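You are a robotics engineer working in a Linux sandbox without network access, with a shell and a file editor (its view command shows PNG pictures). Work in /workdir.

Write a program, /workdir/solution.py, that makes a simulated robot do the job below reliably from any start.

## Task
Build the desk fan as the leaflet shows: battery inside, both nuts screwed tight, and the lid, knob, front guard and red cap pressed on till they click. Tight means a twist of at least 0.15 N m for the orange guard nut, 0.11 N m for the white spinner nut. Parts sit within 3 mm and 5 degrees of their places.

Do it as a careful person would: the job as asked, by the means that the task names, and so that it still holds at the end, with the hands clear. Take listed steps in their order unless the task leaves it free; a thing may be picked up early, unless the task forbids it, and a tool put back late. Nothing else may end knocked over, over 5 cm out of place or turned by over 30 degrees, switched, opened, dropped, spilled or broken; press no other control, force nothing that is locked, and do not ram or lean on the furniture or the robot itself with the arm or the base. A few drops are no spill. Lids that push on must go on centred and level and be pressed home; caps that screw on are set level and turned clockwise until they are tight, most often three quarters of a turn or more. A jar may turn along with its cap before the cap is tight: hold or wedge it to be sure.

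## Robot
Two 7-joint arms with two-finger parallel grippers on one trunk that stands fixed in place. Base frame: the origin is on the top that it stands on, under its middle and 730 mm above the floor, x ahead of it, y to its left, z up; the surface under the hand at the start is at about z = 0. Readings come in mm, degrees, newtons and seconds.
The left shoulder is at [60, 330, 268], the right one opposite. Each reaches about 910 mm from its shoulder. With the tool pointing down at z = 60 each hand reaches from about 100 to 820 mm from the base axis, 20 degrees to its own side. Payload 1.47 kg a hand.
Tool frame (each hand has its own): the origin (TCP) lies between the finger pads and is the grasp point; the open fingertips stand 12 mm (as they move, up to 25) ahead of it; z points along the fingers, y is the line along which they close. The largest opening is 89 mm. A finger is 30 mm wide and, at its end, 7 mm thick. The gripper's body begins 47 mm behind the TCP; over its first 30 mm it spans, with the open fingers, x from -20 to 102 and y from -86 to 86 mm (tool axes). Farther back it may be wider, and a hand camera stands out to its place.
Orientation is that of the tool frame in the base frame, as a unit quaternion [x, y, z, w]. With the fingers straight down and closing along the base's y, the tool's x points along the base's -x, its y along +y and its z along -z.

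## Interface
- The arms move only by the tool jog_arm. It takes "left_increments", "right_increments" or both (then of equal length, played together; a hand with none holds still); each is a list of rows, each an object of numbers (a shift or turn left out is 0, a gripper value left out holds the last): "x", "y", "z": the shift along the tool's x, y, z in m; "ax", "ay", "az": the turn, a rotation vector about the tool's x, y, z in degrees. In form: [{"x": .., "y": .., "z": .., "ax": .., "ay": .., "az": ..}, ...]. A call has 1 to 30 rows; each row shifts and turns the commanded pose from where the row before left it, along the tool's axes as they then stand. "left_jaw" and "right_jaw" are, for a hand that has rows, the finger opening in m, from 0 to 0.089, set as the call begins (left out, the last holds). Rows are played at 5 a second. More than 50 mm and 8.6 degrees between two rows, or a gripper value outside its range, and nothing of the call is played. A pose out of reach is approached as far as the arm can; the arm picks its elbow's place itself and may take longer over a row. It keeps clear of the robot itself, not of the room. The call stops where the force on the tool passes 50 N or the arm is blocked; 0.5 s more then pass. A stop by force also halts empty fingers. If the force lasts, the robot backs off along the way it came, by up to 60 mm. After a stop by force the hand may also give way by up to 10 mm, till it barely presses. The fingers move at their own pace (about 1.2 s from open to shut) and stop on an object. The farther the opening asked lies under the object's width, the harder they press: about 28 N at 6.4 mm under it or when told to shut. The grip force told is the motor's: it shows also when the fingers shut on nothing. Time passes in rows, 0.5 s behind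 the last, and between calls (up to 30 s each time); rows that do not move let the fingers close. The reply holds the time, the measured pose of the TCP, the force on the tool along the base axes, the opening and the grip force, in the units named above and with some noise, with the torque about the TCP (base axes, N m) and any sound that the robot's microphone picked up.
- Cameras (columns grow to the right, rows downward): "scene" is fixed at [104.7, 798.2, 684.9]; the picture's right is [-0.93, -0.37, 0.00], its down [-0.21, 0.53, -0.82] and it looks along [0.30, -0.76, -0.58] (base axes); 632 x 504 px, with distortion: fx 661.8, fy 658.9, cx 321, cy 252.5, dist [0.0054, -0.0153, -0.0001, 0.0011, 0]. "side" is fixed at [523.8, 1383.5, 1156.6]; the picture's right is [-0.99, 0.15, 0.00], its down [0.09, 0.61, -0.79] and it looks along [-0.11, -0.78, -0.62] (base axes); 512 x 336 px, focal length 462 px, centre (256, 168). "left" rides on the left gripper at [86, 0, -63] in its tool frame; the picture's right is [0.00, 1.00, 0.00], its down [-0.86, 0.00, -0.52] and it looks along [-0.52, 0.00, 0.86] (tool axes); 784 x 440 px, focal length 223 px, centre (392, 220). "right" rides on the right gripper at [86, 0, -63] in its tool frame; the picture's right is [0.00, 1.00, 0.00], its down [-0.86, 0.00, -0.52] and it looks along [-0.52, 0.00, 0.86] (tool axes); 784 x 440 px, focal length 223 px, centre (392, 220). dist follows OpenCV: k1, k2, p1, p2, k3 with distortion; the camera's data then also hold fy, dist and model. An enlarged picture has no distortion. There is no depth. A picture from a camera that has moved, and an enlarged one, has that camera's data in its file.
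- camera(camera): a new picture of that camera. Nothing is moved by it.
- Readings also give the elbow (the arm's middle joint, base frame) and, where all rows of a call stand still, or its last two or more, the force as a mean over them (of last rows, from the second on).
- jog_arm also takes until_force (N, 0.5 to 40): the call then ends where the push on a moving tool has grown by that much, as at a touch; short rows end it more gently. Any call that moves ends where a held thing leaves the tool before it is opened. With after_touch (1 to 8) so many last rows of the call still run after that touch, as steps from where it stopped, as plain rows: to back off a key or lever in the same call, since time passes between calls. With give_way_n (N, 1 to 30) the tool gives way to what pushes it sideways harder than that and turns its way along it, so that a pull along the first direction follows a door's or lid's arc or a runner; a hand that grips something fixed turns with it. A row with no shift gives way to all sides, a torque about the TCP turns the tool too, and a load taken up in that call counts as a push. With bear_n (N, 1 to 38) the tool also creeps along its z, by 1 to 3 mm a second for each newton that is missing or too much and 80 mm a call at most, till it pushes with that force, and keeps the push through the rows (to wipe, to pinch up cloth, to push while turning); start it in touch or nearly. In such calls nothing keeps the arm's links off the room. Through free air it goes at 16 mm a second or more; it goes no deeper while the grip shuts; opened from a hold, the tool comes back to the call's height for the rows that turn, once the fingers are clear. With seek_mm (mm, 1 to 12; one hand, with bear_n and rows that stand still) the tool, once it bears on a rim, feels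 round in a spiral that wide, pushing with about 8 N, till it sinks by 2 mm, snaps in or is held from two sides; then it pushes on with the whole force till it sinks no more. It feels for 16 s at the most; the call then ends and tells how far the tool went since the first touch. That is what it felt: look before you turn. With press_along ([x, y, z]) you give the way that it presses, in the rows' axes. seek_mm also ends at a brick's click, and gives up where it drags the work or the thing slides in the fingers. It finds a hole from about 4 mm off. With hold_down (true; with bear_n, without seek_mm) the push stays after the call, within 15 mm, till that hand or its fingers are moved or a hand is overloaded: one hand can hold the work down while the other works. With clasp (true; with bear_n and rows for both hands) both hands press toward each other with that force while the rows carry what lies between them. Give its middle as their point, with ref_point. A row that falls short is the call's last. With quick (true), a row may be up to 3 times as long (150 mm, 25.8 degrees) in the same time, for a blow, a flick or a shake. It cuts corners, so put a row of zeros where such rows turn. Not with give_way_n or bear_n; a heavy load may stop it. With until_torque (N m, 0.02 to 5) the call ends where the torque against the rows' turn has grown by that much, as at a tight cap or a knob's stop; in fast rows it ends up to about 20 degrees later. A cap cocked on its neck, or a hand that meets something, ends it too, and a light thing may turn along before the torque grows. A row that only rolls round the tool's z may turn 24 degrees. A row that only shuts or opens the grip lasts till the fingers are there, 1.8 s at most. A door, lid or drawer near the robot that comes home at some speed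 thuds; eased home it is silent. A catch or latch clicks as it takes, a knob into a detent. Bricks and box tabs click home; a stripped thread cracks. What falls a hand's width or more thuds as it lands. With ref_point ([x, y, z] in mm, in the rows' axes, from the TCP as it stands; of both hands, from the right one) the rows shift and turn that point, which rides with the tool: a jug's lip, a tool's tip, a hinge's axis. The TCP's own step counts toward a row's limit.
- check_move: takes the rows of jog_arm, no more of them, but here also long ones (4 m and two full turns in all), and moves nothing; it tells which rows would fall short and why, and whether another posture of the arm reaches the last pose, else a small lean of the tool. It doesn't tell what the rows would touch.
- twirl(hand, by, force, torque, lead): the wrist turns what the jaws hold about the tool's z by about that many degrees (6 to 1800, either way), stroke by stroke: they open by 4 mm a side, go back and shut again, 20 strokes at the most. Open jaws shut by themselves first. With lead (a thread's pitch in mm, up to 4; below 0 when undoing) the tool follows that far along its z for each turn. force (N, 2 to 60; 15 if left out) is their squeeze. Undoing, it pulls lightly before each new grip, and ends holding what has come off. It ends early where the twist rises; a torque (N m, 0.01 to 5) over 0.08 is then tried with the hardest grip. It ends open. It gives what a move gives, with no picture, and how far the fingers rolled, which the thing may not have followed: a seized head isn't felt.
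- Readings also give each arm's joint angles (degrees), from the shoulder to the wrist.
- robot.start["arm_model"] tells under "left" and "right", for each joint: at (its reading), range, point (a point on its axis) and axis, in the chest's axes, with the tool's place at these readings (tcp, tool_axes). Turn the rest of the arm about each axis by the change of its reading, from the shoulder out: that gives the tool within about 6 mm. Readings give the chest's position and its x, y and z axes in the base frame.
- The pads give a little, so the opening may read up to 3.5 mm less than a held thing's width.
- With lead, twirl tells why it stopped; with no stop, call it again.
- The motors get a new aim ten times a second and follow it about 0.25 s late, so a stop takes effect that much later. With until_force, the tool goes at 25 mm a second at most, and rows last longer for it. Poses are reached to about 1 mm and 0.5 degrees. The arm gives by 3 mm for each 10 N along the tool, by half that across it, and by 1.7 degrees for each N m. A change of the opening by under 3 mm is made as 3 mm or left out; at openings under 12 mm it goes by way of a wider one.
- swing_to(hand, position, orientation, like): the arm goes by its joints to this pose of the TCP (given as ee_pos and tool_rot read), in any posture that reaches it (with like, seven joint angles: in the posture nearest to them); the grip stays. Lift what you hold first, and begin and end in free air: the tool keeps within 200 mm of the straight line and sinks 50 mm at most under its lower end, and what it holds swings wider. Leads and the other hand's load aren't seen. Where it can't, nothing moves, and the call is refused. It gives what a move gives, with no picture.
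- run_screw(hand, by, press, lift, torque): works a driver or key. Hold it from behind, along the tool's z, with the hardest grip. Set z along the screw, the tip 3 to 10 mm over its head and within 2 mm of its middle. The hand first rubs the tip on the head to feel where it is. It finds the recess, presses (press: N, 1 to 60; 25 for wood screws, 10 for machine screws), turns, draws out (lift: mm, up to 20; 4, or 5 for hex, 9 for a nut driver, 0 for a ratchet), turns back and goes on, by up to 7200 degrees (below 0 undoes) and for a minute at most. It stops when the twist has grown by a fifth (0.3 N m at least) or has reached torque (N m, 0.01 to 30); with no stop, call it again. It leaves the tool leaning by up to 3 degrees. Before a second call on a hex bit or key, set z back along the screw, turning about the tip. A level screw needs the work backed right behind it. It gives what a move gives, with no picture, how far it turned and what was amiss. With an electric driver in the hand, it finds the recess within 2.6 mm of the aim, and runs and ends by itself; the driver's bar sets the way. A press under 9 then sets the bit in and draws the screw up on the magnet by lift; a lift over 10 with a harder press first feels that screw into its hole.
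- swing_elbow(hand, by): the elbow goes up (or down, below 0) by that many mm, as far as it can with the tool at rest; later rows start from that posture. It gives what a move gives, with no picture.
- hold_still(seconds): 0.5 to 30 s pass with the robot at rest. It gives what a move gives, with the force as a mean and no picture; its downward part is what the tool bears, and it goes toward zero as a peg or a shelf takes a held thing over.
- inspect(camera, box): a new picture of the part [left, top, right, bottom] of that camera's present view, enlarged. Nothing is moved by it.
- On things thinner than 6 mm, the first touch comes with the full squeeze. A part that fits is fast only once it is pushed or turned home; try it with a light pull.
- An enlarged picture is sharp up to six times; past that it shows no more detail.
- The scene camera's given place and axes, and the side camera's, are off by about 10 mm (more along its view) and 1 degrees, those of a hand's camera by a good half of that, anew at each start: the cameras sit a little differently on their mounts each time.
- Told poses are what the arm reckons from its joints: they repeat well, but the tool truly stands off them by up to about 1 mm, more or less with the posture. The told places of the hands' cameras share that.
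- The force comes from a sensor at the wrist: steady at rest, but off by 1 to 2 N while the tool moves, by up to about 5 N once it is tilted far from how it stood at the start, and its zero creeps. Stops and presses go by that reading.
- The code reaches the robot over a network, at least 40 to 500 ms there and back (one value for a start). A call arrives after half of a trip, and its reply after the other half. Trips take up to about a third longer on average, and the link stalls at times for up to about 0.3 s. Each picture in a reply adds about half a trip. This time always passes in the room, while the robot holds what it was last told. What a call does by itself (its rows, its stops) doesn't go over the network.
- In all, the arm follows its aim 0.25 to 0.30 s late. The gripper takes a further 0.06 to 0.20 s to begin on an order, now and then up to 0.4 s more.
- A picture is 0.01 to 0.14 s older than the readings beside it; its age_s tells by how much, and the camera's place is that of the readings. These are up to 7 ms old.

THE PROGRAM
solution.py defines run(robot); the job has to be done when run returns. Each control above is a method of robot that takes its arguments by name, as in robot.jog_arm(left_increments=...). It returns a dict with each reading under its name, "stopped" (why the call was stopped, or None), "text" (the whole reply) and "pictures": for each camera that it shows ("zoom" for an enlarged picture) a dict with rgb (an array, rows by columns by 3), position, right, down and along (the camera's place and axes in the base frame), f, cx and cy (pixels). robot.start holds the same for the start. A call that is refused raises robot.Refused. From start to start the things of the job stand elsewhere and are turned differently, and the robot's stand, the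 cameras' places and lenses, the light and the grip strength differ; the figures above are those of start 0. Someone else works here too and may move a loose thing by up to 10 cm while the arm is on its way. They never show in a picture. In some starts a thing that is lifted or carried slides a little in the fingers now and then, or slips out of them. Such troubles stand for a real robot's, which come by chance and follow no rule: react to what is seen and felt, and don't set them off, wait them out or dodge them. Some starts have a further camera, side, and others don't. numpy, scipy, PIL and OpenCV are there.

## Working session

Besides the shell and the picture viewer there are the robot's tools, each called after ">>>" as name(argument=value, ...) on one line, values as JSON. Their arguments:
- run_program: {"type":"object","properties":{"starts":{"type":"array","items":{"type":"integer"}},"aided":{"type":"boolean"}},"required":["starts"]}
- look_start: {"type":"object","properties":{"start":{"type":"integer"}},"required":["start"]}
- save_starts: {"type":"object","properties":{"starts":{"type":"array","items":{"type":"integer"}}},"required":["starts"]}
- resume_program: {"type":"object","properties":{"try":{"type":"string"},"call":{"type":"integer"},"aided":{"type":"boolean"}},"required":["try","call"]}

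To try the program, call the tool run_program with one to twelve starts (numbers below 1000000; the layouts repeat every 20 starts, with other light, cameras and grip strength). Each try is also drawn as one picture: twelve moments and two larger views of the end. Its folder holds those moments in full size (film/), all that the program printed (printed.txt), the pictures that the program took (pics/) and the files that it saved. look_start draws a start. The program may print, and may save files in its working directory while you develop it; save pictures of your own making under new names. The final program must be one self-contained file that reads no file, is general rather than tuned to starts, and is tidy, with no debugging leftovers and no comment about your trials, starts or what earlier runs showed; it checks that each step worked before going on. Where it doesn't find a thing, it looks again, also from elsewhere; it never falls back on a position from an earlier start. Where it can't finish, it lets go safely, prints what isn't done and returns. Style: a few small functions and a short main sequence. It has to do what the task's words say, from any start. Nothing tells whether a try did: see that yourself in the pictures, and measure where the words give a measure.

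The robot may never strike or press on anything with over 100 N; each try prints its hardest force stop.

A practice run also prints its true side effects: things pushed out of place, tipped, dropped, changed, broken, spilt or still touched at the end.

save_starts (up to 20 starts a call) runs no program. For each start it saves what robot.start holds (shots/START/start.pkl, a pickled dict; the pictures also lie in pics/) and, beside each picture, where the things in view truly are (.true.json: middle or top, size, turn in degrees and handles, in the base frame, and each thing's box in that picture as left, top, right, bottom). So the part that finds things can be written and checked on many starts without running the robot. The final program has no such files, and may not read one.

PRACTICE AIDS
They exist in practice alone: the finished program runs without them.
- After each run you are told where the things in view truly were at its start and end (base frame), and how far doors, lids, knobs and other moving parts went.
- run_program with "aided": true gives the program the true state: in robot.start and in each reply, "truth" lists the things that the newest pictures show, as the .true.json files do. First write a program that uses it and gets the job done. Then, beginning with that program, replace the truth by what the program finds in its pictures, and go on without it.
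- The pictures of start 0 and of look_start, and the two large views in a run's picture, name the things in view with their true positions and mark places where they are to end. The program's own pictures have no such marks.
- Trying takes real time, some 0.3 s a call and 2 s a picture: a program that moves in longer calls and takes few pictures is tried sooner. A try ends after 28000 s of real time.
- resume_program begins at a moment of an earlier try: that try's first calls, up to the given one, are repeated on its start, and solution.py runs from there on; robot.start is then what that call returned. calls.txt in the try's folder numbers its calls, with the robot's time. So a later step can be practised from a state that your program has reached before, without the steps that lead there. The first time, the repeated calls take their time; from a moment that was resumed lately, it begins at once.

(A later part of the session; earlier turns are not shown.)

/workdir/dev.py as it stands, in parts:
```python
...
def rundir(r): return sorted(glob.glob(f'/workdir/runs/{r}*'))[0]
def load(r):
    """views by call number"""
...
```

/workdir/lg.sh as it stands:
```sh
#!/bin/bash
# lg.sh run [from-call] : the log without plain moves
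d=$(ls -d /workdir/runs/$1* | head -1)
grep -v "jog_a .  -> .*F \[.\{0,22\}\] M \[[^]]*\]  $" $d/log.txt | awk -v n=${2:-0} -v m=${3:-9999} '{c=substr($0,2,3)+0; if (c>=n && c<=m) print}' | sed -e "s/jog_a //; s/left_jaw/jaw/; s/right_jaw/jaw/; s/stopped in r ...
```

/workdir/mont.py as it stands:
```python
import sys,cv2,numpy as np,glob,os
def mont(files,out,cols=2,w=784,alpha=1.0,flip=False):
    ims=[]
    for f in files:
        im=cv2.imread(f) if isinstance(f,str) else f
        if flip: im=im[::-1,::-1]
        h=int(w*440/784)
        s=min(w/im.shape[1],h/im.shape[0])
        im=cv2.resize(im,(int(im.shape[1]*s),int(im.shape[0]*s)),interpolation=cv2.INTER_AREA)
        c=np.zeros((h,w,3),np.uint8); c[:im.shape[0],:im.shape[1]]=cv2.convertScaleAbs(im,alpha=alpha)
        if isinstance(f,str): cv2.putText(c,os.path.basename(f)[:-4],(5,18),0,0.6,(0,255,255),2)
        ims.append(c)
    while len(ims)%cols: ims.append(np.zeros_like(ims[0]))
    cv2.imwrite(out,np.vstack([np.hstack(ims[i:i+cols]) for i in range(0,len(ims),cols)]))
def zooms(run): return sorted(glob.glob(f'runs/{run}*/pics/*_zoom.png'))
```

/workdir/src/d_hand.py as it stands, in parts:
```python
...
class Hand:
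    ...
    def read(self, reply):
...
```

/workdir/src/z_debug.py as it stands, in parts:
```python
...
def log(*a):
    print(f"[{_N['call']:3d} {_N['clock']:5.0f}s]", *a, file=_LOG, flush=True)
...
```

```bash
cd /workdir && grep -v "   fit\|keys" runs/022_start28/log.txt | awk '{c=substr($0,2,3)+0; if (c>=148 && c<=163) print}' | cut -c1-260; grep -v "   fit\|keys" runs/022_start24/log.txt | awk '{c=substr($0,2,3)+0; if (c>=362 && c<=380) print}' | cut -c1-260; ls runs/022_start28/film
```

```text
[148   270s] jog_a r  -> [221.6, -78.5, 77.3] y-90.1 t0.1 j7 -12 w 0.0 22.1 F [-3.8, -7.9, 17.7] M [-0.13, 0.1, -0.08]  
[149   272s] jog_a r  -> [221.8, -78.4, 77.2] y-90.1 t0.1 j7 -12 w 0.0 21.9 F [-4.5, -9.2, 20.6] M [-0.16, 0.11, -0.11]  
[150   273s] jog_a r  -> [221.6, -78.4, 76.4] y-90.1 t0.3 j7 -12 w 0.0 21.7 F [-5.2, -10.9, 24.3] M [-0.16, 0.15, -0.08]  ['heard: snap']
[151   275s] jog_a r {'right_jaw': 0.026} -> [222.4, -79.1, 98.5] y-89.6 t0.4 j7 -12 w 26.0 0.1 F [0.2, -0.7, -0.2] M [0.09, 0.05, 0.0]  
[152   275s] seat [ 0.17  0.17 -1.27] 0.0
[152   275s] CHECKPOINT 152
[152   275s] ===== knob
[153   278s] jog_a r  -> [221.5, -79.6, 270.9] y-89.6 t0.4 j7 -12 w 26.0 0.0 F [0.0, 0.0, -0.2] M [-0.03, 0.02, 0.0]  
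[154   281s] jog_a r {'right_jaw': 0.041} -> [213.2, -339.6, 270.4] y180.0 t0.4 j7 37 w 40.8 0.1 F [-0.3, -0.2, -0.2] M [0.03, -0.01, 0.01]  
[155   283s] jog_a r {'right_jaw': 0.041} -> [212.0, -342.2, 93.6] y179.9 t0.6 j7 40 w 40.8 0.0 F [0.2, -0.1, -0.2] M [0.01, 0.06, 0.0] stopped in row 8 (right hand): the arm was blocked (forearm on something outside) ['the right forearm leant on something, up
[155   283s] SETBACK stopped in row 8 (right hand): the arm was blocked (forearm on something outside); the commanded pose is now the measured one
[156   286s] jog_a r {'right_jaw': 0.0408} -> [211.5, -342.0, 93.2] y179.8 t0.7 j7 40 w 40.8 0.1 F [0.2, -0.2, -0.4] M [0.02, 0.07, 0.01]  ['the right forearm leant on something, up to 19 N', 'hardest press of base, trunk or arm so far: 45 N', 'stops so far: 1
[157   287s] jog_a r  -> [212.5, -341.9, 118.5] y179.9 t0.5 j7 42 w 40.8 0.0 F [0.3, -0.4, -0.4] M [0.04, 0.05, 0.0]  ['the right forearm leant on something, up to 7 N', 'hardest press of base, trunk or arm so far: 45 N', 'stops so far: 1']
[158   289s] jog_a r {'right_jaw': 0.041} -> [212.4, -342.2, 138.1] y179.8 t0.6 j7 43 w 40.8 0.1 F [-0.1, -0.3, -0.3] M [0.02, 0.0, 0.0]  ['hardest press of base, trunk or arm so far: 45 N', 'stops so far: 1']
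[158   289s] CHECKPOINT 158
[160   292s] jog_a r  -> [213.3, -341.8, 270.0] y179.9 t0.6 j7 47 w 40.8 0.0 F [0.1, -0.5, -0.3] M [0.05, 0.03, 0.0]  ['hardest press of base, trunk or arm so far: 45 N', 'stops so far: 1']
[161   293s] jog_a r {'right_jaw': 0.041} -> [214.0, -341.0, 269.9] y179.8 t0.1 j7 47 w 40.8 0.1 F [0.3, -0.5, -0.6] M [0.05, 0.06, 0.01]  ['hardest press of base, trunk or arm so far: 45 N', 'stops so far: 1']
[162   295s] jog_a r {'right_jaw': 0.041} -> [213.7, -341.0, 97.3] y179.9 t0.6 j7 41 w 40.8 0.0 F [0.2, 0.0, 0.0] M [-0.02, 0.05, 0.01] stopped in row 7 (right hand): the arm was blocked (forearm on something outside) ['the right forearm leant on something, up
[162   295s] SETBACK stopped in row 7 (right hand): the arm was blocked (forearm on something outside); the commanded pose is now the measured one
[163   297s] jog_a r {'right_jaw': 0.0408} -> [213.7, -341.0, 97.3] y179.9 t0.5 j7 41 w 40.8 0.1 F [0.2, -0.1, 0.0] M [0.01, 0.03, 0.02]  ['the right forearm leant on something, up to 13 N', 'hardest press of base, trunk or arm so far: 45 N', 'stops so far: 2'
[362   887s] jog_a r  -> [352.6, -0.7, 223.9] y-164.5 t0.1 j7 30 w 0.0 22.0 F [-5.1, -5.4, 22.2] M [-0.29, 0.37, -0.02]  
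[363   888s] jog_a r  -> [351.8, -1.2, 223.4] y-164.5 t0.3 j7 30 w 0.0 21.8 F [-8.1, -9.2, 25.0] M [-0.29, 0.36, 0.0]  ['heard: snap']
[364   890s] jog_a r {'right_jaw': 0.058} -> [351.1, -1.1, 241.9] y-164.1 t0.3 j7 29 w 58.1 0.2 F [0.0, 0.5, -0.3] M [-0.04, 0.0, -0.02]  
[365   890s] seat [ 0.22 -0.07 -0.25] 0.0
[365   890s] CHECKPOINT 365
[365   890s] ===== red cap
[366   892s] jog_a r  -> [352.2, -1.6, 270.4] y-164.1 t0.2 j7 28 w 58.1 0.1 F [0.1, 0.4, -0.4] M [-0.04, 0.01, -0.02]  
[367   894s] jog_a r {'right_jaw': 0.052} -> [211.6, -310.5, 269.4] y-165.1 t0.3 j7 -5 w 52.1 0.1 F [0.2, 0.5, -0.3] M [-0.05, 0.04, -0.02]  
[368   898s] jog_a r {'right_jaw': 0.052} -> [221.6, -309.5, 89.6] y-164.4 t0.3 j7 42 w 52.1 0.1 F [-0.2, 0.1, 0.0] M [0.01, -0.03, -0.01] stopped in row 9 (right hand): the arm was blocked ['the right upper arm leant on something, up to 58 N', 'hardest press 
[368   898s] SETBACK stopped in row 9 (right hand): the arm was blocked; the commanded pose is now the measured one
[369   900s] jog_a r {'right_jaw': 0.0521} -> [221.5, -309.4, 89.7] y-164.4 t0.3 j7 42 w 52.1 0.0 F [0.0, 0.3, -0.2] M [-0.02, 0.01, -0.02]  ['hardest press of base, trunk or arm so far: 58 N', 'stops so far: 1']
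[370   902s] jog_a r  -> [221.6, -309.8, 114.3] y-164.4 t0.3 j7 40 w 52.1 0.1 F [0.1, 0.2, -0.4] M [-0.01, 0.01, -0.02]  ['hardest press of base, trunk or arm so far: 58 N', 'stops so far: 1']
[371   903s] jog_a r {'right_jaw': 0.052} -> [221.2, -309.6, 133.8] y-164.4 t0.3 j7 42 w 52.1 0.1 F [0.1, 0.2, -0.2] M [0.0, 0.02, -0.02]  ['hardest press of base, trunk or arm so far: 58 N', 'stops so far: 1']
[371   903s] CHECKPOINT 371
[373   906s] jog_a r  -> [221.3, -310.6, 271.0] y-164.4 t0.3 j7 46 w 52.1 0.1 F [0.1, 0.3, -0.5] M [-0.03, 0.01, -0.02]  ['hardest press of base, trunk or arm so far: 58 N', 'stops so far: 1']
[374   907s] jog_a r {'right_jaw': 0.052} -> [213.5, -311.4, 269.6] y-164.8 t0.3 j7 46 w 52.1 0.0 F [0.2, 0.5, -0.2] M [-0.05, 0.04, -0.01]  ['hardest press of base, trunk or arm so far: 58 N', 'stops so far: 1']
[375   909s] jog_a r {'right_jaw': 0.052} -> [212.7, -311.4, 82.2] y-165.1 t0.2 j7 40 w 52.1 0.0 F [0.0, 0.2, -0.1] M [0.0, 0.0, -0.01]  ['hardest press of base, trunk or arm so far: 58 N', 'stops so far: 1']
[377   910s] jog_a r  -> [215.3, -312.3, 72.1] y-165.1 t1.0 j7 40 w 52.1 0.0 F [0.1, 0.5, -0.1] M [-0.05, 0.01, -0.02]  ['right hand out of reach, approached as far as the arm can: row 2 (row 2: joint 2, 4 at its end (1 is at the shoulder); short by 12.0 mm an
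[377   910s] SETBACK the hand fell short of its goal
[378   913s] jog_a r {'right_jaw': 0.0521} -> [215.2, -312.2, 72.2] y-165.1 t0.9 j7 40 w 52.1 0.1 F [0.2, 0.4, -0.1] M [-0.03, 0.03, -0.02]  ['the right upper arm leant on something, up to 26 N', 'hardest press of base, trunk or arm so far: 58 N', 'stops so fa
[379   914s] jog_a r  -> [216.2, -311.9, 97.2] y-165.2 t0.6 j7 41 w 52.1 0.0 F [0.2, 0.3, -0.3] M [-0.02, 0.03, -0.01]  ['the right upper arm leant on something, up to 26 N', 'hardest press of base, trunk or arm so far: 58 N', 'stops so far: 1']
[380   916s] jog_a r {'right_jaw': 0.052} -> [216.0, -311.6, 117.3] y-165.2 t0.7 j7 40 w 52.1 0.1 F [0.0, 0.1, -0.3] M [0.0, 0.01, -0.01]  ['hardest press of base, trunk or arm so far: 58 N', 'stops so far: 1']
[380   916s] CHECKPOINT 380
00_0s.png
01_20s.png
02_42s.png
03_71s.png
04_95s.png
05_112s.png
06_138s.png
07_164s.png
08_195s.png
09_247s.png
10_292s.png
11_343s.png
```

View /workdir/runs/022_start28/film.png

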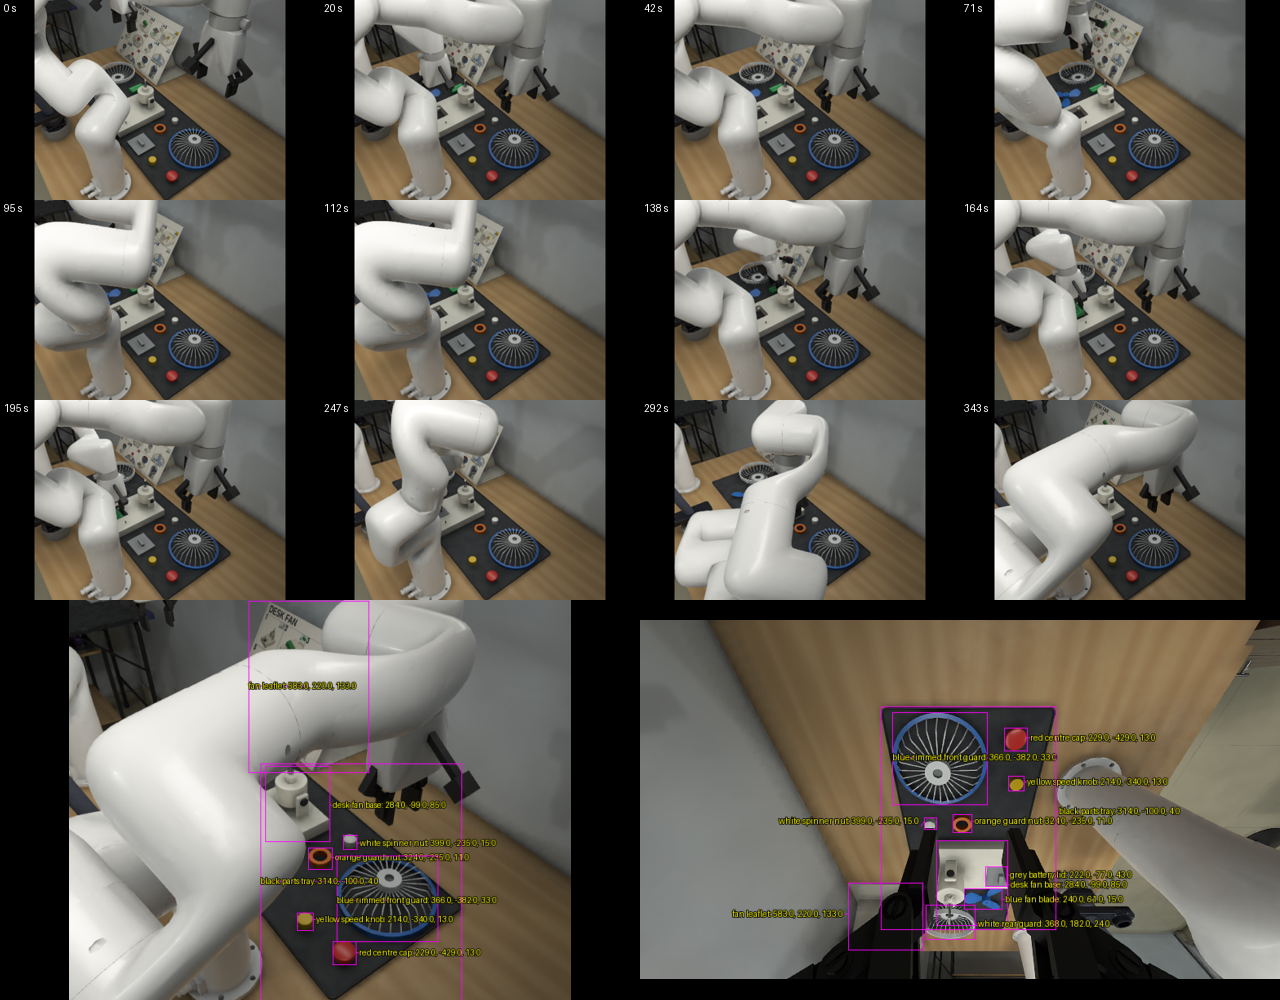

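```bash
cd /workdir && python3 - <<'EOF'
import pickle,numpy as np
s=pickle.load(open('shots/8/start.pkl','rb'))
for k,v in s['arm_model']['right'].items() if isinstance(s['arm_model']['right'],dict) else enumerate(s['arm_model']['right']):
    if isinstance(v,list) and isinstance(v[0],dict):
        for j in v: print(j)
    else: print(k,v)
for n in range(20):
    s=pickle.load(open(f'shots/{n}/start.pkl','rb')); print(n,s['chest position'],s['right_joint angles'],s['right_ee_pos'],s['left_joint angles'],s['left_ee_pos'])
EOF
grep -m2 "out of reach" runs/022_start24/log.txt | cut -c 130-700; grep -h "leant" runs/022_start2[0-3]/log.txt runs/022_start31/log.txt | cut -c1-300 | head; sed -n 155,157p runs/022_start28/calls.txt | cut -c1-300
```

```text
at [-56.86, -32.56, 38.4, 128.87, 19.94, 78.36, 152.81]
range [[-175.0, 175.0], [-116.0, 118.0], [-175.0, 175.0], [-3.0, 181.0], [-175.0, 175.0], [-95.0, 178.0], [-175.0, 175.0]]
point [[60.0, -330.0, 0.0], [60.0, -330.0, 0.0], [-26.2, -198.0, 247.0], [20.0, -209.2, 269.1], [343.4, -346.1, 271.8], [343.4, -346.1, 271.8], [411.0, -381.0, 174.9]]
axis [[0.0, 0.0, 1.0], [0.8373, 0.5468, 0.0], [-0.2943, 0.4506, 0.8428], [0.3699, 0.8668, -0.3343], [0.8708, -0.4489, -0.2006], [0.4582, 0.8889, -0.0003], [0.0009, -0.0008, -1.0]]
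slides [False, False, False, False, False, False, False]
tcp [411.2, -381.1, 25.1]
tool_axes [[-1.0, 0.0015, -0.0009], [0.0015, 1.0, -0.0008], [0.0009, -0.0008, -1.0]]
0 [0.0, -0.1, 267.9] [68.0, -35.9, -54.8, 126.0, -29.3, 78.3, -154.4] [444.4, -333.4, 273.2] [41.7, -4.9, 1.3, 102.0, 0.0, 82.9, -137.0] [391.0, 20.9, 352.5]
1 [0.0, -0.0, 268.1] [-55.1, -38.4, 25.3, 123.7, 15.4, 91.9, 145.8] [350.5, -415.1, 366.6] [19.8, 19.6, 19.8, 79.8, -6.6, 81.8, -140.6] [524.7, 0.6, 307.8]
2 [0.0, -0.2, 267.8] [66.3, -53.6, -36.1, 129.1, -28.6, 97.6, -141.2] [343.8, -309.6, 341.5] [40.0, -11.1, -0.6, 116.0, -0.2, 75.1, -140.7] [386.6, 62.9, 306.1]
3 [-0.1, 0.3, 267.9] [76.0, -40.1, -42.0, 120.8, -25.5, 91.0, -139.1] [393.1, -244.3, 347.1] [54.0, -21.5, -16.9, 121.8, -6.2, 78.9, -140.6] [371.8, 123.3, 322.1]
4 [0.1, 0.1, 267.9] [59.3, -41.7, -22.7, 124.7, -15.1, 94.6, -139.2] [321.4, -224.0, 373.7] [49.5, -17.5, -11.7, 114.3, -3.5, 82.8, -141.2] [377.5, 104.1, 350.3]
5 [-0.1, 0.0, 267.9] [65.8, -52.9, -34.9, 126.4, -27.4, 99.5, -142.2] [341.5, -311.9, 357.8] [30.8, 10.1, 10.8, 91.5, -1.9, 78.6, -138.1] [462.2, -13.8, 308.8]
6 [-0.1, -0.1, 268.1] [61.9, -42.2, -24.3, 124.9, -16.0, 94.4, -137.8] [322.5, -221.7, 371.3] [32.5, -7.7, 8.3, 107.5, 1.2, 80.2, -139.5] [389.2, 38.3, 336.2]
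7 [0.2, 0.2, 267.8] [78.7, -35.1, -46.3, 124.2, -24.9, 82.4, -138.3] [409.6, -216.0, 306.5] [60.3, -19.8, -20.8, 112.6, -6.9, 86.0, -138.8] [374.7, 114.0, 366.3]
8 [-0.1, -0.0, 268.1] [-56.9, -32.6, 38.4, 128.9, 19.9, 78.4, 152.8] [411.3, -381.2, 293.0] [37.8, 3.6, 11.2, 97.4, -0.7, 79.1, -130.9] [389.3, -42.6, 321.6]
9 [0.1, 0.0, 268.1] [62.9, -36.9, -25.3, 126.0, -14.9, 88.3, -137.5] [340.0, -192.9, 348.7] [45.9, -10.8, -6.1, 119.8, -1.3, 71.1, -139.7] [386.6, 63.4, 280.9]
10 [0.1, 0.1, 267.9] [62.2, -35.3, -25.0, 126.0, -14.2, 86.9, -137.8] [344.4, -187.0, 343.8] [17.6, 2.0, 11.6, 108.1, -0.4, 70.0, -150.7] [486.3, 94.5, 267.5]
11 [0.0, -0.1, 268.1] [-55.3, -37.4, 29.3, 125.6, 17.3, 88.2, 148.3] [370.2, -401.0, 344.7] [36.9, -8.4, 3.8, 110.0, 0.5, 78.4, -139.5] [389.2, 43.9, 326.2]
12 [0.1, -0.1, 267.9] [71.3, -50.0, -41.6, 132.1, -30.8, 89.7, -138.2] [368.1, -280.9, 304.3] [47.7, -14.4, -9.0, 116.2, -2.3, 78.2, -140.6] [382.2, 84.0, 322.6]
13 [0.1, -0.1, 268.1] [-58.2, -33.5, 28.3, 125.6, 15.2, 84.8, 144.6] [373.7, -441.4, 334.2] [42.3, -14.9, 6.0, 108.4, 1.5, 86.4, -132.0] [319.4, 26.9, 373.5]
14 [-0.1, 0.1, 268.0] [71.0, -47.3, -42.0, 131.9, -29.5, 87.3, -138.9] [374.7, -271.3, 300.5] [40.2, -11.2, -13.0, 118.3, -2.6, 72.6, -151.8] [439.5, 144.9, 290.2]
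15 [-0.1, -0.0, 268.0] [71.3, -49.9, -41.6, 132.0, -30.6, 89.7, -138.2] [368.6, -280.1, 305.1] [41.9, -13.7, -3.8, 121.2, -1.0, 72.5, -141.6] [382.8, 81.0, 289.2]
16 [0.0, -0.1, 268.2] [68.8, -30.2, -55.8, 122.5, -25.4, 77.1, -157.0] [460.3, -323.3, 280.2] [39.7, -18.5, 6.4, 112.4, 2.0, 86.1, -134.4] [316.0, 48.7, 369.1]
17 [0.2, 0.1, 268.0] [62.6, -34.3, -24.8, 123.8, -13.7, 88.1, -137.9] [346.1, -183.1, 353.7] [27.1, -5.7, 2.2, 116.7, 0.2, 69.0, -150.8] [449.1, 111.3, 267.8]
18 [-0.1, 0.1, 268.0] [72.1, -45.5, -42.8, 131.3, -29.1, 86.0, -138.7] [380.3, -263.5, 298.1] [40.3, -10.1, -12.6, 118.5, -2.3, 71.3, -151.4] [441.6, 138.5, 282.4]
19 [-0.0, 0.0, 268.1] [76.3, -39.4, -45.8, 128.6, -27.3, 82.1, -138.0] [399.1, -234.8, 292.6] [47.8, -14.5, -9.4, 120.8, -2.4, 73.5, -140.6] [382.5, 85.4, 294.9]
and out of reach, approached as far as the arm can: row 2 (row 2: joint 2, 4 at its end (1 is at the shoulder); short by 12.0 mm and 0.0 degrees)', 'the right upper arm leant on something, up to 33 N', 'hardest press of base, trunk or arm so far: 58 N', 'stops so far: 1']
and out of reach, approached as far as the arm can: row 1 (row 1: joint 2, 4 at its end (1 is at the shoulder); short by 6.0 mm and 0.0 degrees)', 'hardest press of base, trunk or arm so far: 58 N', 'stops so far: 1']
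155 283.3 s jog_arm
156 285.6 s jog_arm
157 287.4 s jog_arm
```

View /workdir/runs/022_start28/film/10_292s.png

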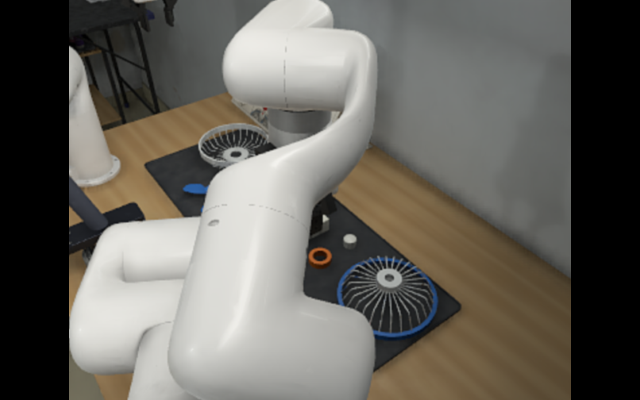

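```bash
cd /workdir && ./lg.sh 022_start22 316 382 210 | grep -v "jaw: 0.0\(58\|35\)}"
```

```text
[316 821s] fit spinner nut [400.29 -50.16 154.35] yaw 0.0 tilt [0. 0.] q *1.00 0.99 1.00 moved [ 0.13 -0.01 0. ] T [400.0, -51.0, 164.0] -91.0 0
[316 821s] seat [0.68 0.79 0.35] 0.0
[316 821s] CHECKPOINT 316
[316 821s] ===== front guard
[320 828s] fit front guard [ 415.24 -333.14 4. ] yaw 0.3 tilt [0. 0.] q *0.86 0.95 0.95 moved [-0.25 -0.94 0. ] T [415.0, -333.0, 33.0] -90.0 0
[326 839s] r {until_force: 4.5} -> [415.7, -333.2, 74.3] y-179.5 t0.1 j7 -2 w 58.0 0.0 F [-0.5, -0.8, -0.3] M [0.14, -0.09, 0.01] 
[327 839s] fit front guard [ 415.16 -333.13 4. ] yaw 0.3 tilt [0. 0.] q *0.85 0.91 0.91 moved [-0.08 0.01 0. ] T [415.0, -333.0, 33.0] -90.0 0
[330 844s] fit front guard [ 415.2 -332.88 33.4 ] yaw 0.3 tilt [ 0. -0.11] q *0.88 0.92 0.91 0.92 moved [ 0. -0.15 -0. ] T [415.0, -333.0, 62.0] -90.0 0
[333 849s] fit front guard [399.86 -50.64 198.8 ] yaw 0.3 tilt [0. 0.] q *0.82 0.89 0.87 0.88 moved [-0. 0.05 0. ] T [400.0, -51.0, 228.0] -90.0 0
[334 849s] fit rear guard [400.01 -50.53 109.2 ] yaw 0.1 tilt [0. 0.] q *0.57 moved [0.4 0.42 0. ] T [400.0, -51.0, 129.0] -87.0 0
[336 851s] fit front guard [399.86 -51.13 162.3 ] yaw 0.3 tilt [0. 0.] q *0.80 0.89 0.89 0.88 moved [-0. 0.01 0. ] T [400.0, -51.0, 191.0] -90.0 0
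[338 855s] r {until_force: 4.5} -> [400.8, -50.4, 213.4] y180.0 t0.2 j7 37 w 44.0 22.6 F [-1.1, -0.9, 0.3] M [0.13, -0.13, 0.01] row 6: TOUCH 
[339 855s] fit front guard [400.4 -50.34 143. ] yaw -0.2 tilt [ 0. -0.11] q *0.86 0.88 0.87 0.87 moved [-0. 0.09 0. ] T [400.0, -51.0, 172.0] -90.0 0
[339 855s] gap 1.0000202696768667
[340 857s] r {jaw: 0.052} -> [400.9, -50.4, 213.4] y-179.5 t0.2 j7 36 w 52.0 0.1 F [-0.7, -0.6, -0.5] M [0.1, -0.11, 0.0] 
[343 861s] fit front guard [400.13 -50.46 143. ] yaw -0.2 tilt [0. 0.] q *0.93 0.92 0.92 moved [-0.3 -0.22 0. ] T [400.0, -51.0, 172.0] -90.0 0
[343 861s] seat [0.12 0.07 1. ] 0.0
[344 864s] r {jaw: 0.0} -> [400.9, -51.0, 258.4] y-179.5 t0.2 j7 36 w 0.0 20.8 F [-0.5, -0.8, -0.4] M [0.13, -0.09, 0.01] 
[346 867s] r {until_force: 4.5} -> [399.9, -49.7, 224.4] y-179.5 t0.5 j7 37 w 0.0 21.2 F [-0.8, -1.4, 0.4] M [0.17, -0.11, 0.02] row 5: TOUCH 
[359 888s] r -> [401.0, -49.4, 223.2] y-179.5 t0.5 j7 37 w 0.0 22.1 F [-12.1, -9.7, 33.8] M [0.01, 0.41, 0.03] [heard: snap]
[359 888s] keys [stopped, text, heard, truth, pictures] snap
[360 890s] SETBACK the hand fell short of its goal
[363 895s] CHECKPOINT 363
[364 895s] fit front guard [400.49 -50.32 141.74] yaw -0.2 tilt [0. 0.] q 0.51 *0.92 0.92 moved [ 0.36 0.14 -1.25] T [401.0, -51.0, 171.0] -90.0 0
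[367 900s] fit front guard [400.41 -50.33 141.74] yaw -0.2 tilt [0. 0.] q *0.93 0.93 0.94 moved [-0.07 -0.01 0. ] T [401.0, -51.0, 171.0] -90.0 0
[373 910s] r {until_force: 4.5} -> [400.5, -50.2, 212.5] y-135.1 t0.1 j7 -7 w 58.0 0.1 F [-0.5, -1.3, -0.2] M [0.2, -0.1, 0.01] 
[374 910s] fit front guard [400.45 -50.43 141.74] yaw -0.2 tilt [0. 0.] q *0.91 0.91 0.92 moved [ 0.04 -0.1 0. ] T [401.0, -51.0, 171.0] -90.0 0
[377 915s] fit front guard [400.16 -51.29 171.65] yaw -0.2 tilt [-0.29 -0.49] q 0.38 0.37 0.40 0.50 moved [0. 0. 0.] T [404.0, -50.0, 199.0] -92.0 10
[377 915s] SETBACK the front guard is not where it was expected
[380 922s] r -> [444.8, -337.8, 214.5] y-135.2 t4.8 j7 -46 w 42.0 19.1 F [1.3, -2.8, -4.7] M [0.31, 0.13, 0.06] row 5: the force on the tool passed its limit at 56 N (the readings are from after the stop) [stop
[381 924s] r -> [439.3, -337.6, 265.5] y-135.2 t4.5 j7 -46 w 42.0 16.7 F [-0.3, -0.9, -13.5] M [-0.02, -0.09, 0.03] [stops so far: 1, the hardest at 56 N]
[382 926s] r -> [411.9, -356.8, 272.3] y-166.9 t4.0 j7 -17 w 35.6 0.1 F [-0.5, -0.8, -0.7] M [0.13, -0.07, 0.01] row 5: the held thing left the tool [stops so far: 1, the hardest at 56 N]
[382 926s] END real 1312
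```

```bash
cd /workdir && ./lg.sh 022_start31 322 372 210 | grep -v "jaw: 0.0\(58\|35\)}"
```

```text
[322 884s] fit spinner nut [ 409.76 -100.76 153.05] yaw -0.1 tilt [0. 0.] q *1.00 1.00 1.00 moved [ 0.33 -0.19 0. ] T [410.0, -100.0, 164.0] -82.0 0
[322 884s] seat [ 7.77 -0.7 -0.95] 0.0
[322 884s] CHECKPOINT 322
[322 884s] ===== front guard
[326 892s] fit front guard [ 415.26 -381.64 4. ] yaw 0.0 tilt [0. 0.] q *0.89 0.94 0.95 moved [-0.34 -0.46 0. ] T [416.0, -382.0, 33.0] -90.0 0
[329 898s] r {until_force: 4.5} -> [415.1, -381.3, 74.7] y179.8 t0.1 j7 -8 w 57.7 0.2 F [-0.2, 0.5, -0.4] M [-0.08, -0.03, 0.0] 
[330 898s] fit front guard [ 415.14 -381.96 4. ] yaw 0.0 tilt [0. 0.] q *0.84 0.87 0.88 moved [-0.12 -0.32 0. ] T [416.0, -382.0, 33.0] -90.0 0
[333 904s] fit front guard [ 415.54 -381.92 33.8 ] yaw 0.0 tilt [0. 0.] q *0.83 0.88 0.86 0.85 moved [-0. 0.54 0. ] T [416.0, -382.0, 62.0] -90.0 0
[336 909s] fit front guard [402.99 -99.91 200.1 ] yaw -0.1 tilt [0.34 0.12] q *0.82 0.88 0.88 0.87 moved [ 0. -0.01 -0. ] T [404.0, -100.0, 229.0] -90.0 0
[337 909s] fit rear guard [401.11 -99.84 109.2 ] yaw -0.1 tilt [0. 0.] q *0.36 moved [-0.88 0.22 0. ] T [411.0, -100.0, 129.0] -85.0 0
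[339 912s] fit front guard [ 400.79 -100.09 162.6 ] yaw -0.1 tilt [-0.34 0.11] q *0.80 0.86 0.87 0.87 moved [-0. 0.17 -0. ] T [402.0, -100.0, 191.0] -90.0 0
[341 916s] r {until_force: 4.5} -> [401.7, -99.5, 219.0] y-179.9 t0.1 j7 30 w 44.0 24.1 F [-0.1, 0.5, -1.1] M [-0.08, -0.01, 0.0] row 4: TOUCH 
[342 916s] fit front guard [403.87 -99.86 148.02] yaw -0.2 tilt [-0.24 -2.51] q 0.39 0.43 0.57 *0.82 moved [ 1.75 -0.4 -0.28] T [403.0, -99.0, 177.0] -90.0 2
[342 916s] gap 5.992323492147705
[343 927s] r {bear_n: 10, seek_mm: 4} -> [401.6, -100.6, 215.2] y-178.9 t0.2 j7 28 w 44.0 23.5 F [-1.4, 3.7, -0.6] M [-0.29, -0.05, -0.28] row 3: it sank and bears again, or is held from two sides [the right to
[344 927s] fit front guard [ 406.34 -100.48 145.13] yaw 0.8 tilt [ 0.31 -5.22] q 0.39 0.36 0.58 *0.81 moved [2.99 0.45 0.92] T [405.0, -100.0, 174.0] -88.0 5
[344 927s] gap 2.9860834775290073
[345 930s] r {jaw: 0.052} -> [402.3, -101.5, 215.5] y-178.5 t0.5 j7 28 w 52.1 0.1 F [0.0, 0.4, -0.6] M [-0.08, 0.0, 0.0] 
[348 933s] fit front guard [405.66 -99.28 147.71] yaw 0.7 tilt [0. 0.] q 0.38 *0.53 0.62 moved [-0.6 0.99 2.59] T [405.0, -99.0, 173.0] -87.0 5
[348 933s] seat [4.55 0.56 5.71] 0.0
[348 933s] SETBACK the front guard does not sit right
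[349 936s] CHECKPOINT 349
[350 936s] fit front guard [406.45 -99.22 144.82] yaw 0.7 tilt [-0.13 -5.26] q 0.51 0.54 *0.93 moved [ 0.79 0.06 -2.89] T [405.0, -99.0, 173.0] -87.0 5
[354 942s] fit front guard [406.72 -99.28 144.84] yaw 0.7 tilt [-0.13 -5.26] q *0.93 0.91 0.91 moved [ 0.27 -0.06 0.03] T [405.0, -99.0, 173.0] -87.0 5
[360 953s] r {until_force: 4.5} -> [403.7, -100.0, 216.0] y-179.7 t2.8 j7 28 w 58.0 0.0 F [-0.2, 0.5, -0.5] M [-0.09, -0.02, 0.0] 
[361 953s] fit front guard [406.36 -99.45 144.81] yaw 0.7 tilt [-0.13 -5.26] q *0.81 0.81 0.81 moved [-0.36 -0.17 -0.03] T [405.0, -99.0, 173.0] -87.0 5
[364 958s] fit front guard [ 407.46 -100.1 174.71] yaw 0.7 tilt [-0.24 -5.26] q *0.79 0.79 0.79 0.81 moved [ 0. -0.11 -0. ] T [406.0, -100.0, 203.0] -87.0 5
[367 962s] fit front guard [401.58 -99.66 198.86] yaw -0.2 tilt [-0.33 0.02] q *0.82 0.82 0.82 0.83 moved [0. 0.19 0. ] T [402.0, -99.0, 228.0] -88.0 0
[368 962s] fit rear guard [ 401.08 -100. 109.2 ] yaw -0.1 tilt [0. 0.] q *0.27 moved [-0.03 -0.16 0. ] T [412.0, -100.0, 129.0] -85.0 0
[370 962s] fit rear guard [413.11 -99.84 109.2 ] yaw 0.0 tilt [0. 0.] q 0.56 0.57 0.57 moved [0. 0. 0.] T [412.0, -100.0, 129.0] -85.0 0
[370 962s] SETBACK the rear guard is not where it was expected
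```

```bash
cd /workdir && grep -E "^\[(34[5-9]|35[0-9]|36[0-3]) " runs/022_start22/log.txt | cut -c1-200 | sed 's/jog_a r//' ; for s in 20 21 22 23 24 31; do echo "## $s"; ./lg.sh 022_start$s | grep -E "=====|gap|seat|snap\]" | sed -e 's/^\[[^]]*\] //; s/r -> .*F \(\[[^]]*\]\).*heard: snap.*/SNAP\1/; s/gap \(-*[0-9]*\.[0-9]\)[0-9]*/g\1/; s/seat \(\[.*\]\) \([0-9]*\).*/s\1t\2/' | tr '\n' ' ' | sed 's/===== /\n  /g' | cut -c1-250; echo; done
```

```text
[345   866s]   -> [400.1, -50.3, 232.1] y-179.5 t0.2 j7 36 w 0.0 20.7 F [-0.3, -0.8, -0.1] M [0.14, -0.05, 0.02]  
[346   867s]  {'until_force': 4.5} -> [399.9, -49.7, 224.4] y-179.5 t0.5 j7 37 w 0.0 21.2 F [-0.8, -1.4, 0.4] M [0.17, -0.11, 0.02] stopped in row 5 (right hand): TOUCH 
[347   869s]   -> [400.1, -50.0, 224.3] y-179.5 t0.5 j7 37 w 0.0 20.6 F [-2.4, -1.3, 3.7] M [0.17, -0.09, 0.02]  
[348   870s]   -> [400.2, -49.9, 224.3] y-179.5 t0.5 j7 37 w 0.0 21.1 F [-3.1, -1.8, 6.0] M [0.15, -0.06, 0.01]  
[349   872s]   -> [400.2, -49.8, 224.3] y-179.5 t0.5 j7 37 w 0.0 20.9 F [-3.8, -2.4, 7.8] M [0.15, -0.03, 0.02]  
[350   874s]   -> [400.3, -49.7, 224.2] y-179.7 t0.3 j7 37 w 0.0 20.7 F [-5.4, -3.7, 11.6] M [0.16, 0.0, 0.02]  
[351   875s]   -> [400.2, -49.7, 224.2] y-179.7 t0.3 j7 37 w 0.0 21.8 F [-3.9, -2.9, 12.5] M [0.13, 0.06, 0.02]  
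[352   877s]   -> [400.3, -49.6, 224.2] y-179.5 t0.3 j7 37 w 0.0 22.1 F [-5.3, -4.0, 16.4] M [0.14, 0.1, 0.02]  
[353   878s]   -> [400.4, -49.7, 224.1] y-179.5 t0.3 j7 37 w 0.0 22.2 F [-6.2, -3.4, 18.0] M [0.16, 0.18, 0.01]  
[354   880s]   -> [400.8, -49.3, 224.0] y-179.5 t0.3 j7 37 w 0.0 21.6 F [-8.2, -4.2, 21.7] M [0.08, 0.2, 0.01]  
[355   882s]   -> [400.9, -49.3, 224.0] y-179.5 t0.3 j7 37 w 0.0 21.5 F [-8.8, -5.0, 23.7] M [0.1, 0.25, 0.01]  
[356   883s]   -> [401.3, -49.0, 223.6] y-179.5 t0.3 j7 37 w 0.0 22.4 F [-9.4, -5.5, 26.7] M [0.05, 0.41, 0.01]  
[357   885s]   -> [401.3, -48.9, 223.6] y-179.5 t0.3 j7 37 w 0.0 22.1 F [-8.6, -5.5, 28.3] M [0.08, 0.42, 0.01]  
[358   886s]   -> [401.3, -48.9, 223.6] y-179.5 t0.3 j7 37 w 0.0 21.6 F [-9.3, -5.7, 30.3] M [0.01, 0.45, 0.02]  
[359   888s]   -> [401.0, -49.4, 223.2] y-179.5 t0.5 j7 37 w 0.0 22.1 F [-12.1, -9.7, 33.8] M [0.01, 0.41, 0.03]  ['heard: snap']
[359   888s]    keys ['stopped', 'text', 'heard', 'truth', 'pictures'] snap
[360   890s]  {'right_jaw': 0.058} -> [398.8, -51.3, 235.8] y-179.5 t0.4 j7 36 w 58.0 0.0 F [-0.5, -0.8, -0.1] M [0.15, -0.09, 0.01]  
[360   890s] SETBACK the hand fell short of its goal
[361   892s]  {'right_jaw': 0.058} -> [398.8, -51.3, 235.7] y-179.5 t0.4 j7 36 w 58.0 0.0 F [-0.3, -0.8, -0.4] M [0.14, -0.06, 0.0]  
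[362   894s]   -> [399.1, -51.3, 260.8] y-179.7 t0.4 j7 35 w 58.0 0.0 F [-0.5, -1.0, -0.6] M [0.17, -0.07, 0.0]  
[363   895s]  {'right_jaw': 0.058} -> [398.8, -51.3, 280.8] y-179.5 t0.4 j7 35 w 58.0 0.1 F [-0.7, -0.9, -0.4] M [0.14, -0.12, 0.01]  
[363   895s] CHECKPOINT 363
## 20

  battery g-5.3 s[0.12 5.43 2.26]t0 
  lid g3.2 s[ 0.08 -0.66 0.57]t2 SNAP[-3.3, -4.3, 17.7] s[-0.23 0.01 -0.61]t0 
  knob g1.3 s[-0.25 0.25 1.3 ]t0 SNAP[-7.7, -6.7, 28.0] s[0.36 1.12 1.3 ]t0 
  rear guard g-2.0 s[ 0.56 0.86 -0.7 ]t0 
  guard nut g5.5 s[-0.58 -0.64 5.5 ]t0 s[ 0.16 -1.38 1.16]t0 
  blade g21.8 g-0.6 s[ 5.74 -3.64 -0.7 ]t0 
  spinner nut g11.9 g5.7 s[ 2.88 -4.08 5.72]t0 s[ 3.37 -4.87 -0.25]t0 
  front guard g6.9 g3.3 s[ 8.47 -11.3 3.34]t2 

## 21

  battery g9.5 g-9.1 s[0.24 4.87 2.14]t0 
  lid g2.3 s[ 0.05 -0.23 0.6 ]t1 SNAP[-4.6, -5.1, 16.5] s[-0.18 0.22 -0.9 ]t0 
  knob g0.7 s[ 0.15 -0.05 0.8 ]t0 SNAP[-10.3, -9.6, 33.0] s[0.35 0.87 0.8 ]t0 
  rear guard g-1.8 s[-0.02 0.22 -0.12]t0 
  guard nut g5.1 s[-0.43 -0.7 5.21]t0 s[ 0.18 -0.56 1.46]t0 
  blade g0.0 s[-0.04 -1.04 0. ]t0 
  spinner nut g11.7 g5.8 s[-0.2 -0.18 5.78]t0 s[ 0.51 -2.28 2.15]t0 
  front guard g1.3 s[0.24 0.29 1.3 ]t0 SNAP[-8.8, -5.4, 22.8] s[-0.16 0.07 -0.41]t0 
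  red cap g1.5 s[ 0.53 -0.43 1.5 ]t0 SNAP[-7.7, -3.0, 18.0] s[-0.07 0.3 -0.79]t0 

## 22

  battery g23.3 g-1.1 s[ -1.39 7.1 -10.02]t0 
  lid g0.3 s[ 0.16 -0.22 0.38]t0 SNAP[-6.5, -8.7, 20.2] s[-0.11 -0.29 -1.09]t0 
  knob g1.0 s[-0.07 -0.3 1. ]t0 SNAP[-7.7, -9.3, 28.5] s[0.51 0.69 1. ]t0 
  rear guard g0.2 s[ 0.05 0.47 -0.32]t0 
  guard nut g5.3 s[-0.3 -1.09 5.29]t0 s[-0.35 -1.42 0.06]t0 
  blade g-6.8e-06 s[0.58 0.23 0. ]t0 
  spinner nut g5.9 s[-0.03 0.12 5.91]t0 s[0.68 0.79 0.35]t0 
  front guard g1.0 s[0.12 0.07 1. ]t0 SNAP[-12.1, -9.7, 33.8] 

## 23

  battery g22.9 g-2.5 s[-0.47 3.91 2.71]t0 
  lid g0.7 s[-0.42 0.78 0.78]t0 SNAP[-2.9, -5.1, 14.3] s[-0.37 -0.32 -0.95]t0 
  knob g1.2 s[-0.02 0.17 1.2 ]t0 SNAP[-7.1, -9.0, 27.3] s[0.28 1.35 1.2 ]t0 
  rear guard g-1.1 s[ 0.29 -0.01 -0. ]t0 
  guard nut g5.3 s[-0.3 0.36 5.28]t0 s[-0.41 0.74 0.36]t0 
  blade g21.2 g-0.0 s[-2.05 2.25 -0.06]t0 
  spinner nut g6.0 s[0.23 0.27 6.09]t0 s[-0.02 -0.2 -0.95]t0 
  front guard g1.2 s[0.08 0.27 1.29]t0 SNAP[-8.6, -7.9, 22.8] s[ 0.32 0.58 -0.29]t0 
  red cap g1.3 s[-0.15 0.09 1.3 ]t0 SNAP[-5.3, -5.0, 16.4] s[-0.36 0.07 -1.14]t0 

## 24

  battery g2.4 s[-0.25 3.78 2.44]t0 
  lid g0.8 s[-0.13 0.46 0.9 ]t0 SNAP[-2.7, -6.1, 15.3] s[-0.19 0.44 -0.89]t0 
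  knob g0.8 s[0.4 0.06 0.9 ]t0 SNAP[-3.3, -7.8, 19.1] s[0.44 0.7 0.9 ]t0 
  rear guard g0.4 s[ 0.85 0.23 -0.37]t0 
  guard nut g5.4 s[-0.62 -0.33 5.39]t0 s[-1.2 -1.27 -1.54]t0 
  blade g-0.0 s[ 0.11 -0.03 -0.1 ]t0 
  spinner nut g11.5 g5.9 s[-0.59 -0.55 5.99]t0 s[-0.84 -0.16 -0.65]t0 
  front guard g1.3 s[0.02 0.24 1.3 ]t0 SNAP[-8.1, -9.2, 25.0] s[ 0.22 -0.07 -0.25]t0 
  red cap 

## 31

  battery g2.5 s[-1.25 6.83 -9.67]t0 
  lid g1.4 s[ 0.02 -1.14 -0.19]t0 SNAP[-4.3, -2.9, 15.3] s[ 0.4 -0.82 -0.19]t0 
  knob g0.8 s[ 0.03 -0.5 0.9 ]t0 SNAP[-9.0, -5.1, 24.4] s[ 0.76 -0.01 0.9 ]t0 
  rear guard g-0.8 s[ 0.94 0.06 -0.21]t0 
  guard nut g5.5 s[-0.47 -0.23 5.51]t0 s[-0.97 -0.4 -0.34]t0 
  blade g33.9 g-0.2 s[-0.1 -0.21 -0.2 ]t0 
  spinner nut g10.6 g5.6 s[7.71 0.33 5.68]t0 s[ 7.77 -0.7 -0.95]t0 
  front guard g5.9 g2.9 s[4.55 0.56 5.71]t0 g6.6 g3.1 s[11.01 -1.73 2.73]t4 g6.8 g2.0 s[6.04 0.55 1.91]t9 
```

```bash
cd /workdir && cat >> dev.py <<'EOF'
def notes(r): return pickle.load(open(rundir(r)+'/notes.pkl','rb'))
def lines(r): return open(rundir(r)+'/log.txt').read().split('\n')
def gaps(r):
    out=[];cur=None
    for l in lines(r):
        if '=====' in l: cur=l.split('===== ')[1]
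        m=re.match(r'\[ *(\d+) +\d+s\] gap (\S+)',l)
        if m: out.append((cur,int(m[1]),float(m[2])))
    return out
EOF
cat > t4.py <<'EOF'
exec(open('dev.py').read())
ims=[]
for s,name in ((21,'spinner nut'),(24,'spinner nut'),(31,'spinner nut'),(23,'blade'),(31,'blade'),(22,'blade')):
    r=f'022_start{s}'; V=load(r)
    c,g=[(c,g) for n,c,g in gaps(r) if n==name][0]
    cs=[n['call'] for n in notes(r) if n['call']<=c][-4:]
    print(s,name,g,cs)
    for k in (cs[1],cs[2],cs[3]): ims.append(np.ascontiguousarray(V[k].pic['rgb'][:,:,::-1]))
mont(ims,'/tmp/m.png',cols=3,w=520,alpha=1.3)
EOF
python3 t4.py
```

```text
21 spinner nut 11.704239041067353 [319, 320, 322, 329]
24 spinner nut 11.599962679488215 [294, 295, 297, 300]
31 spinner nut 10.600526998931286 [296, 297, 299, 305]
23 blade 21.299744215555023 [268, 269, 271, 274]
31 blade 33.99869258305651 [262, 263, 265, 272]
22 blade -6.842105790383357e-06 [267, 268, 270, 276]
```

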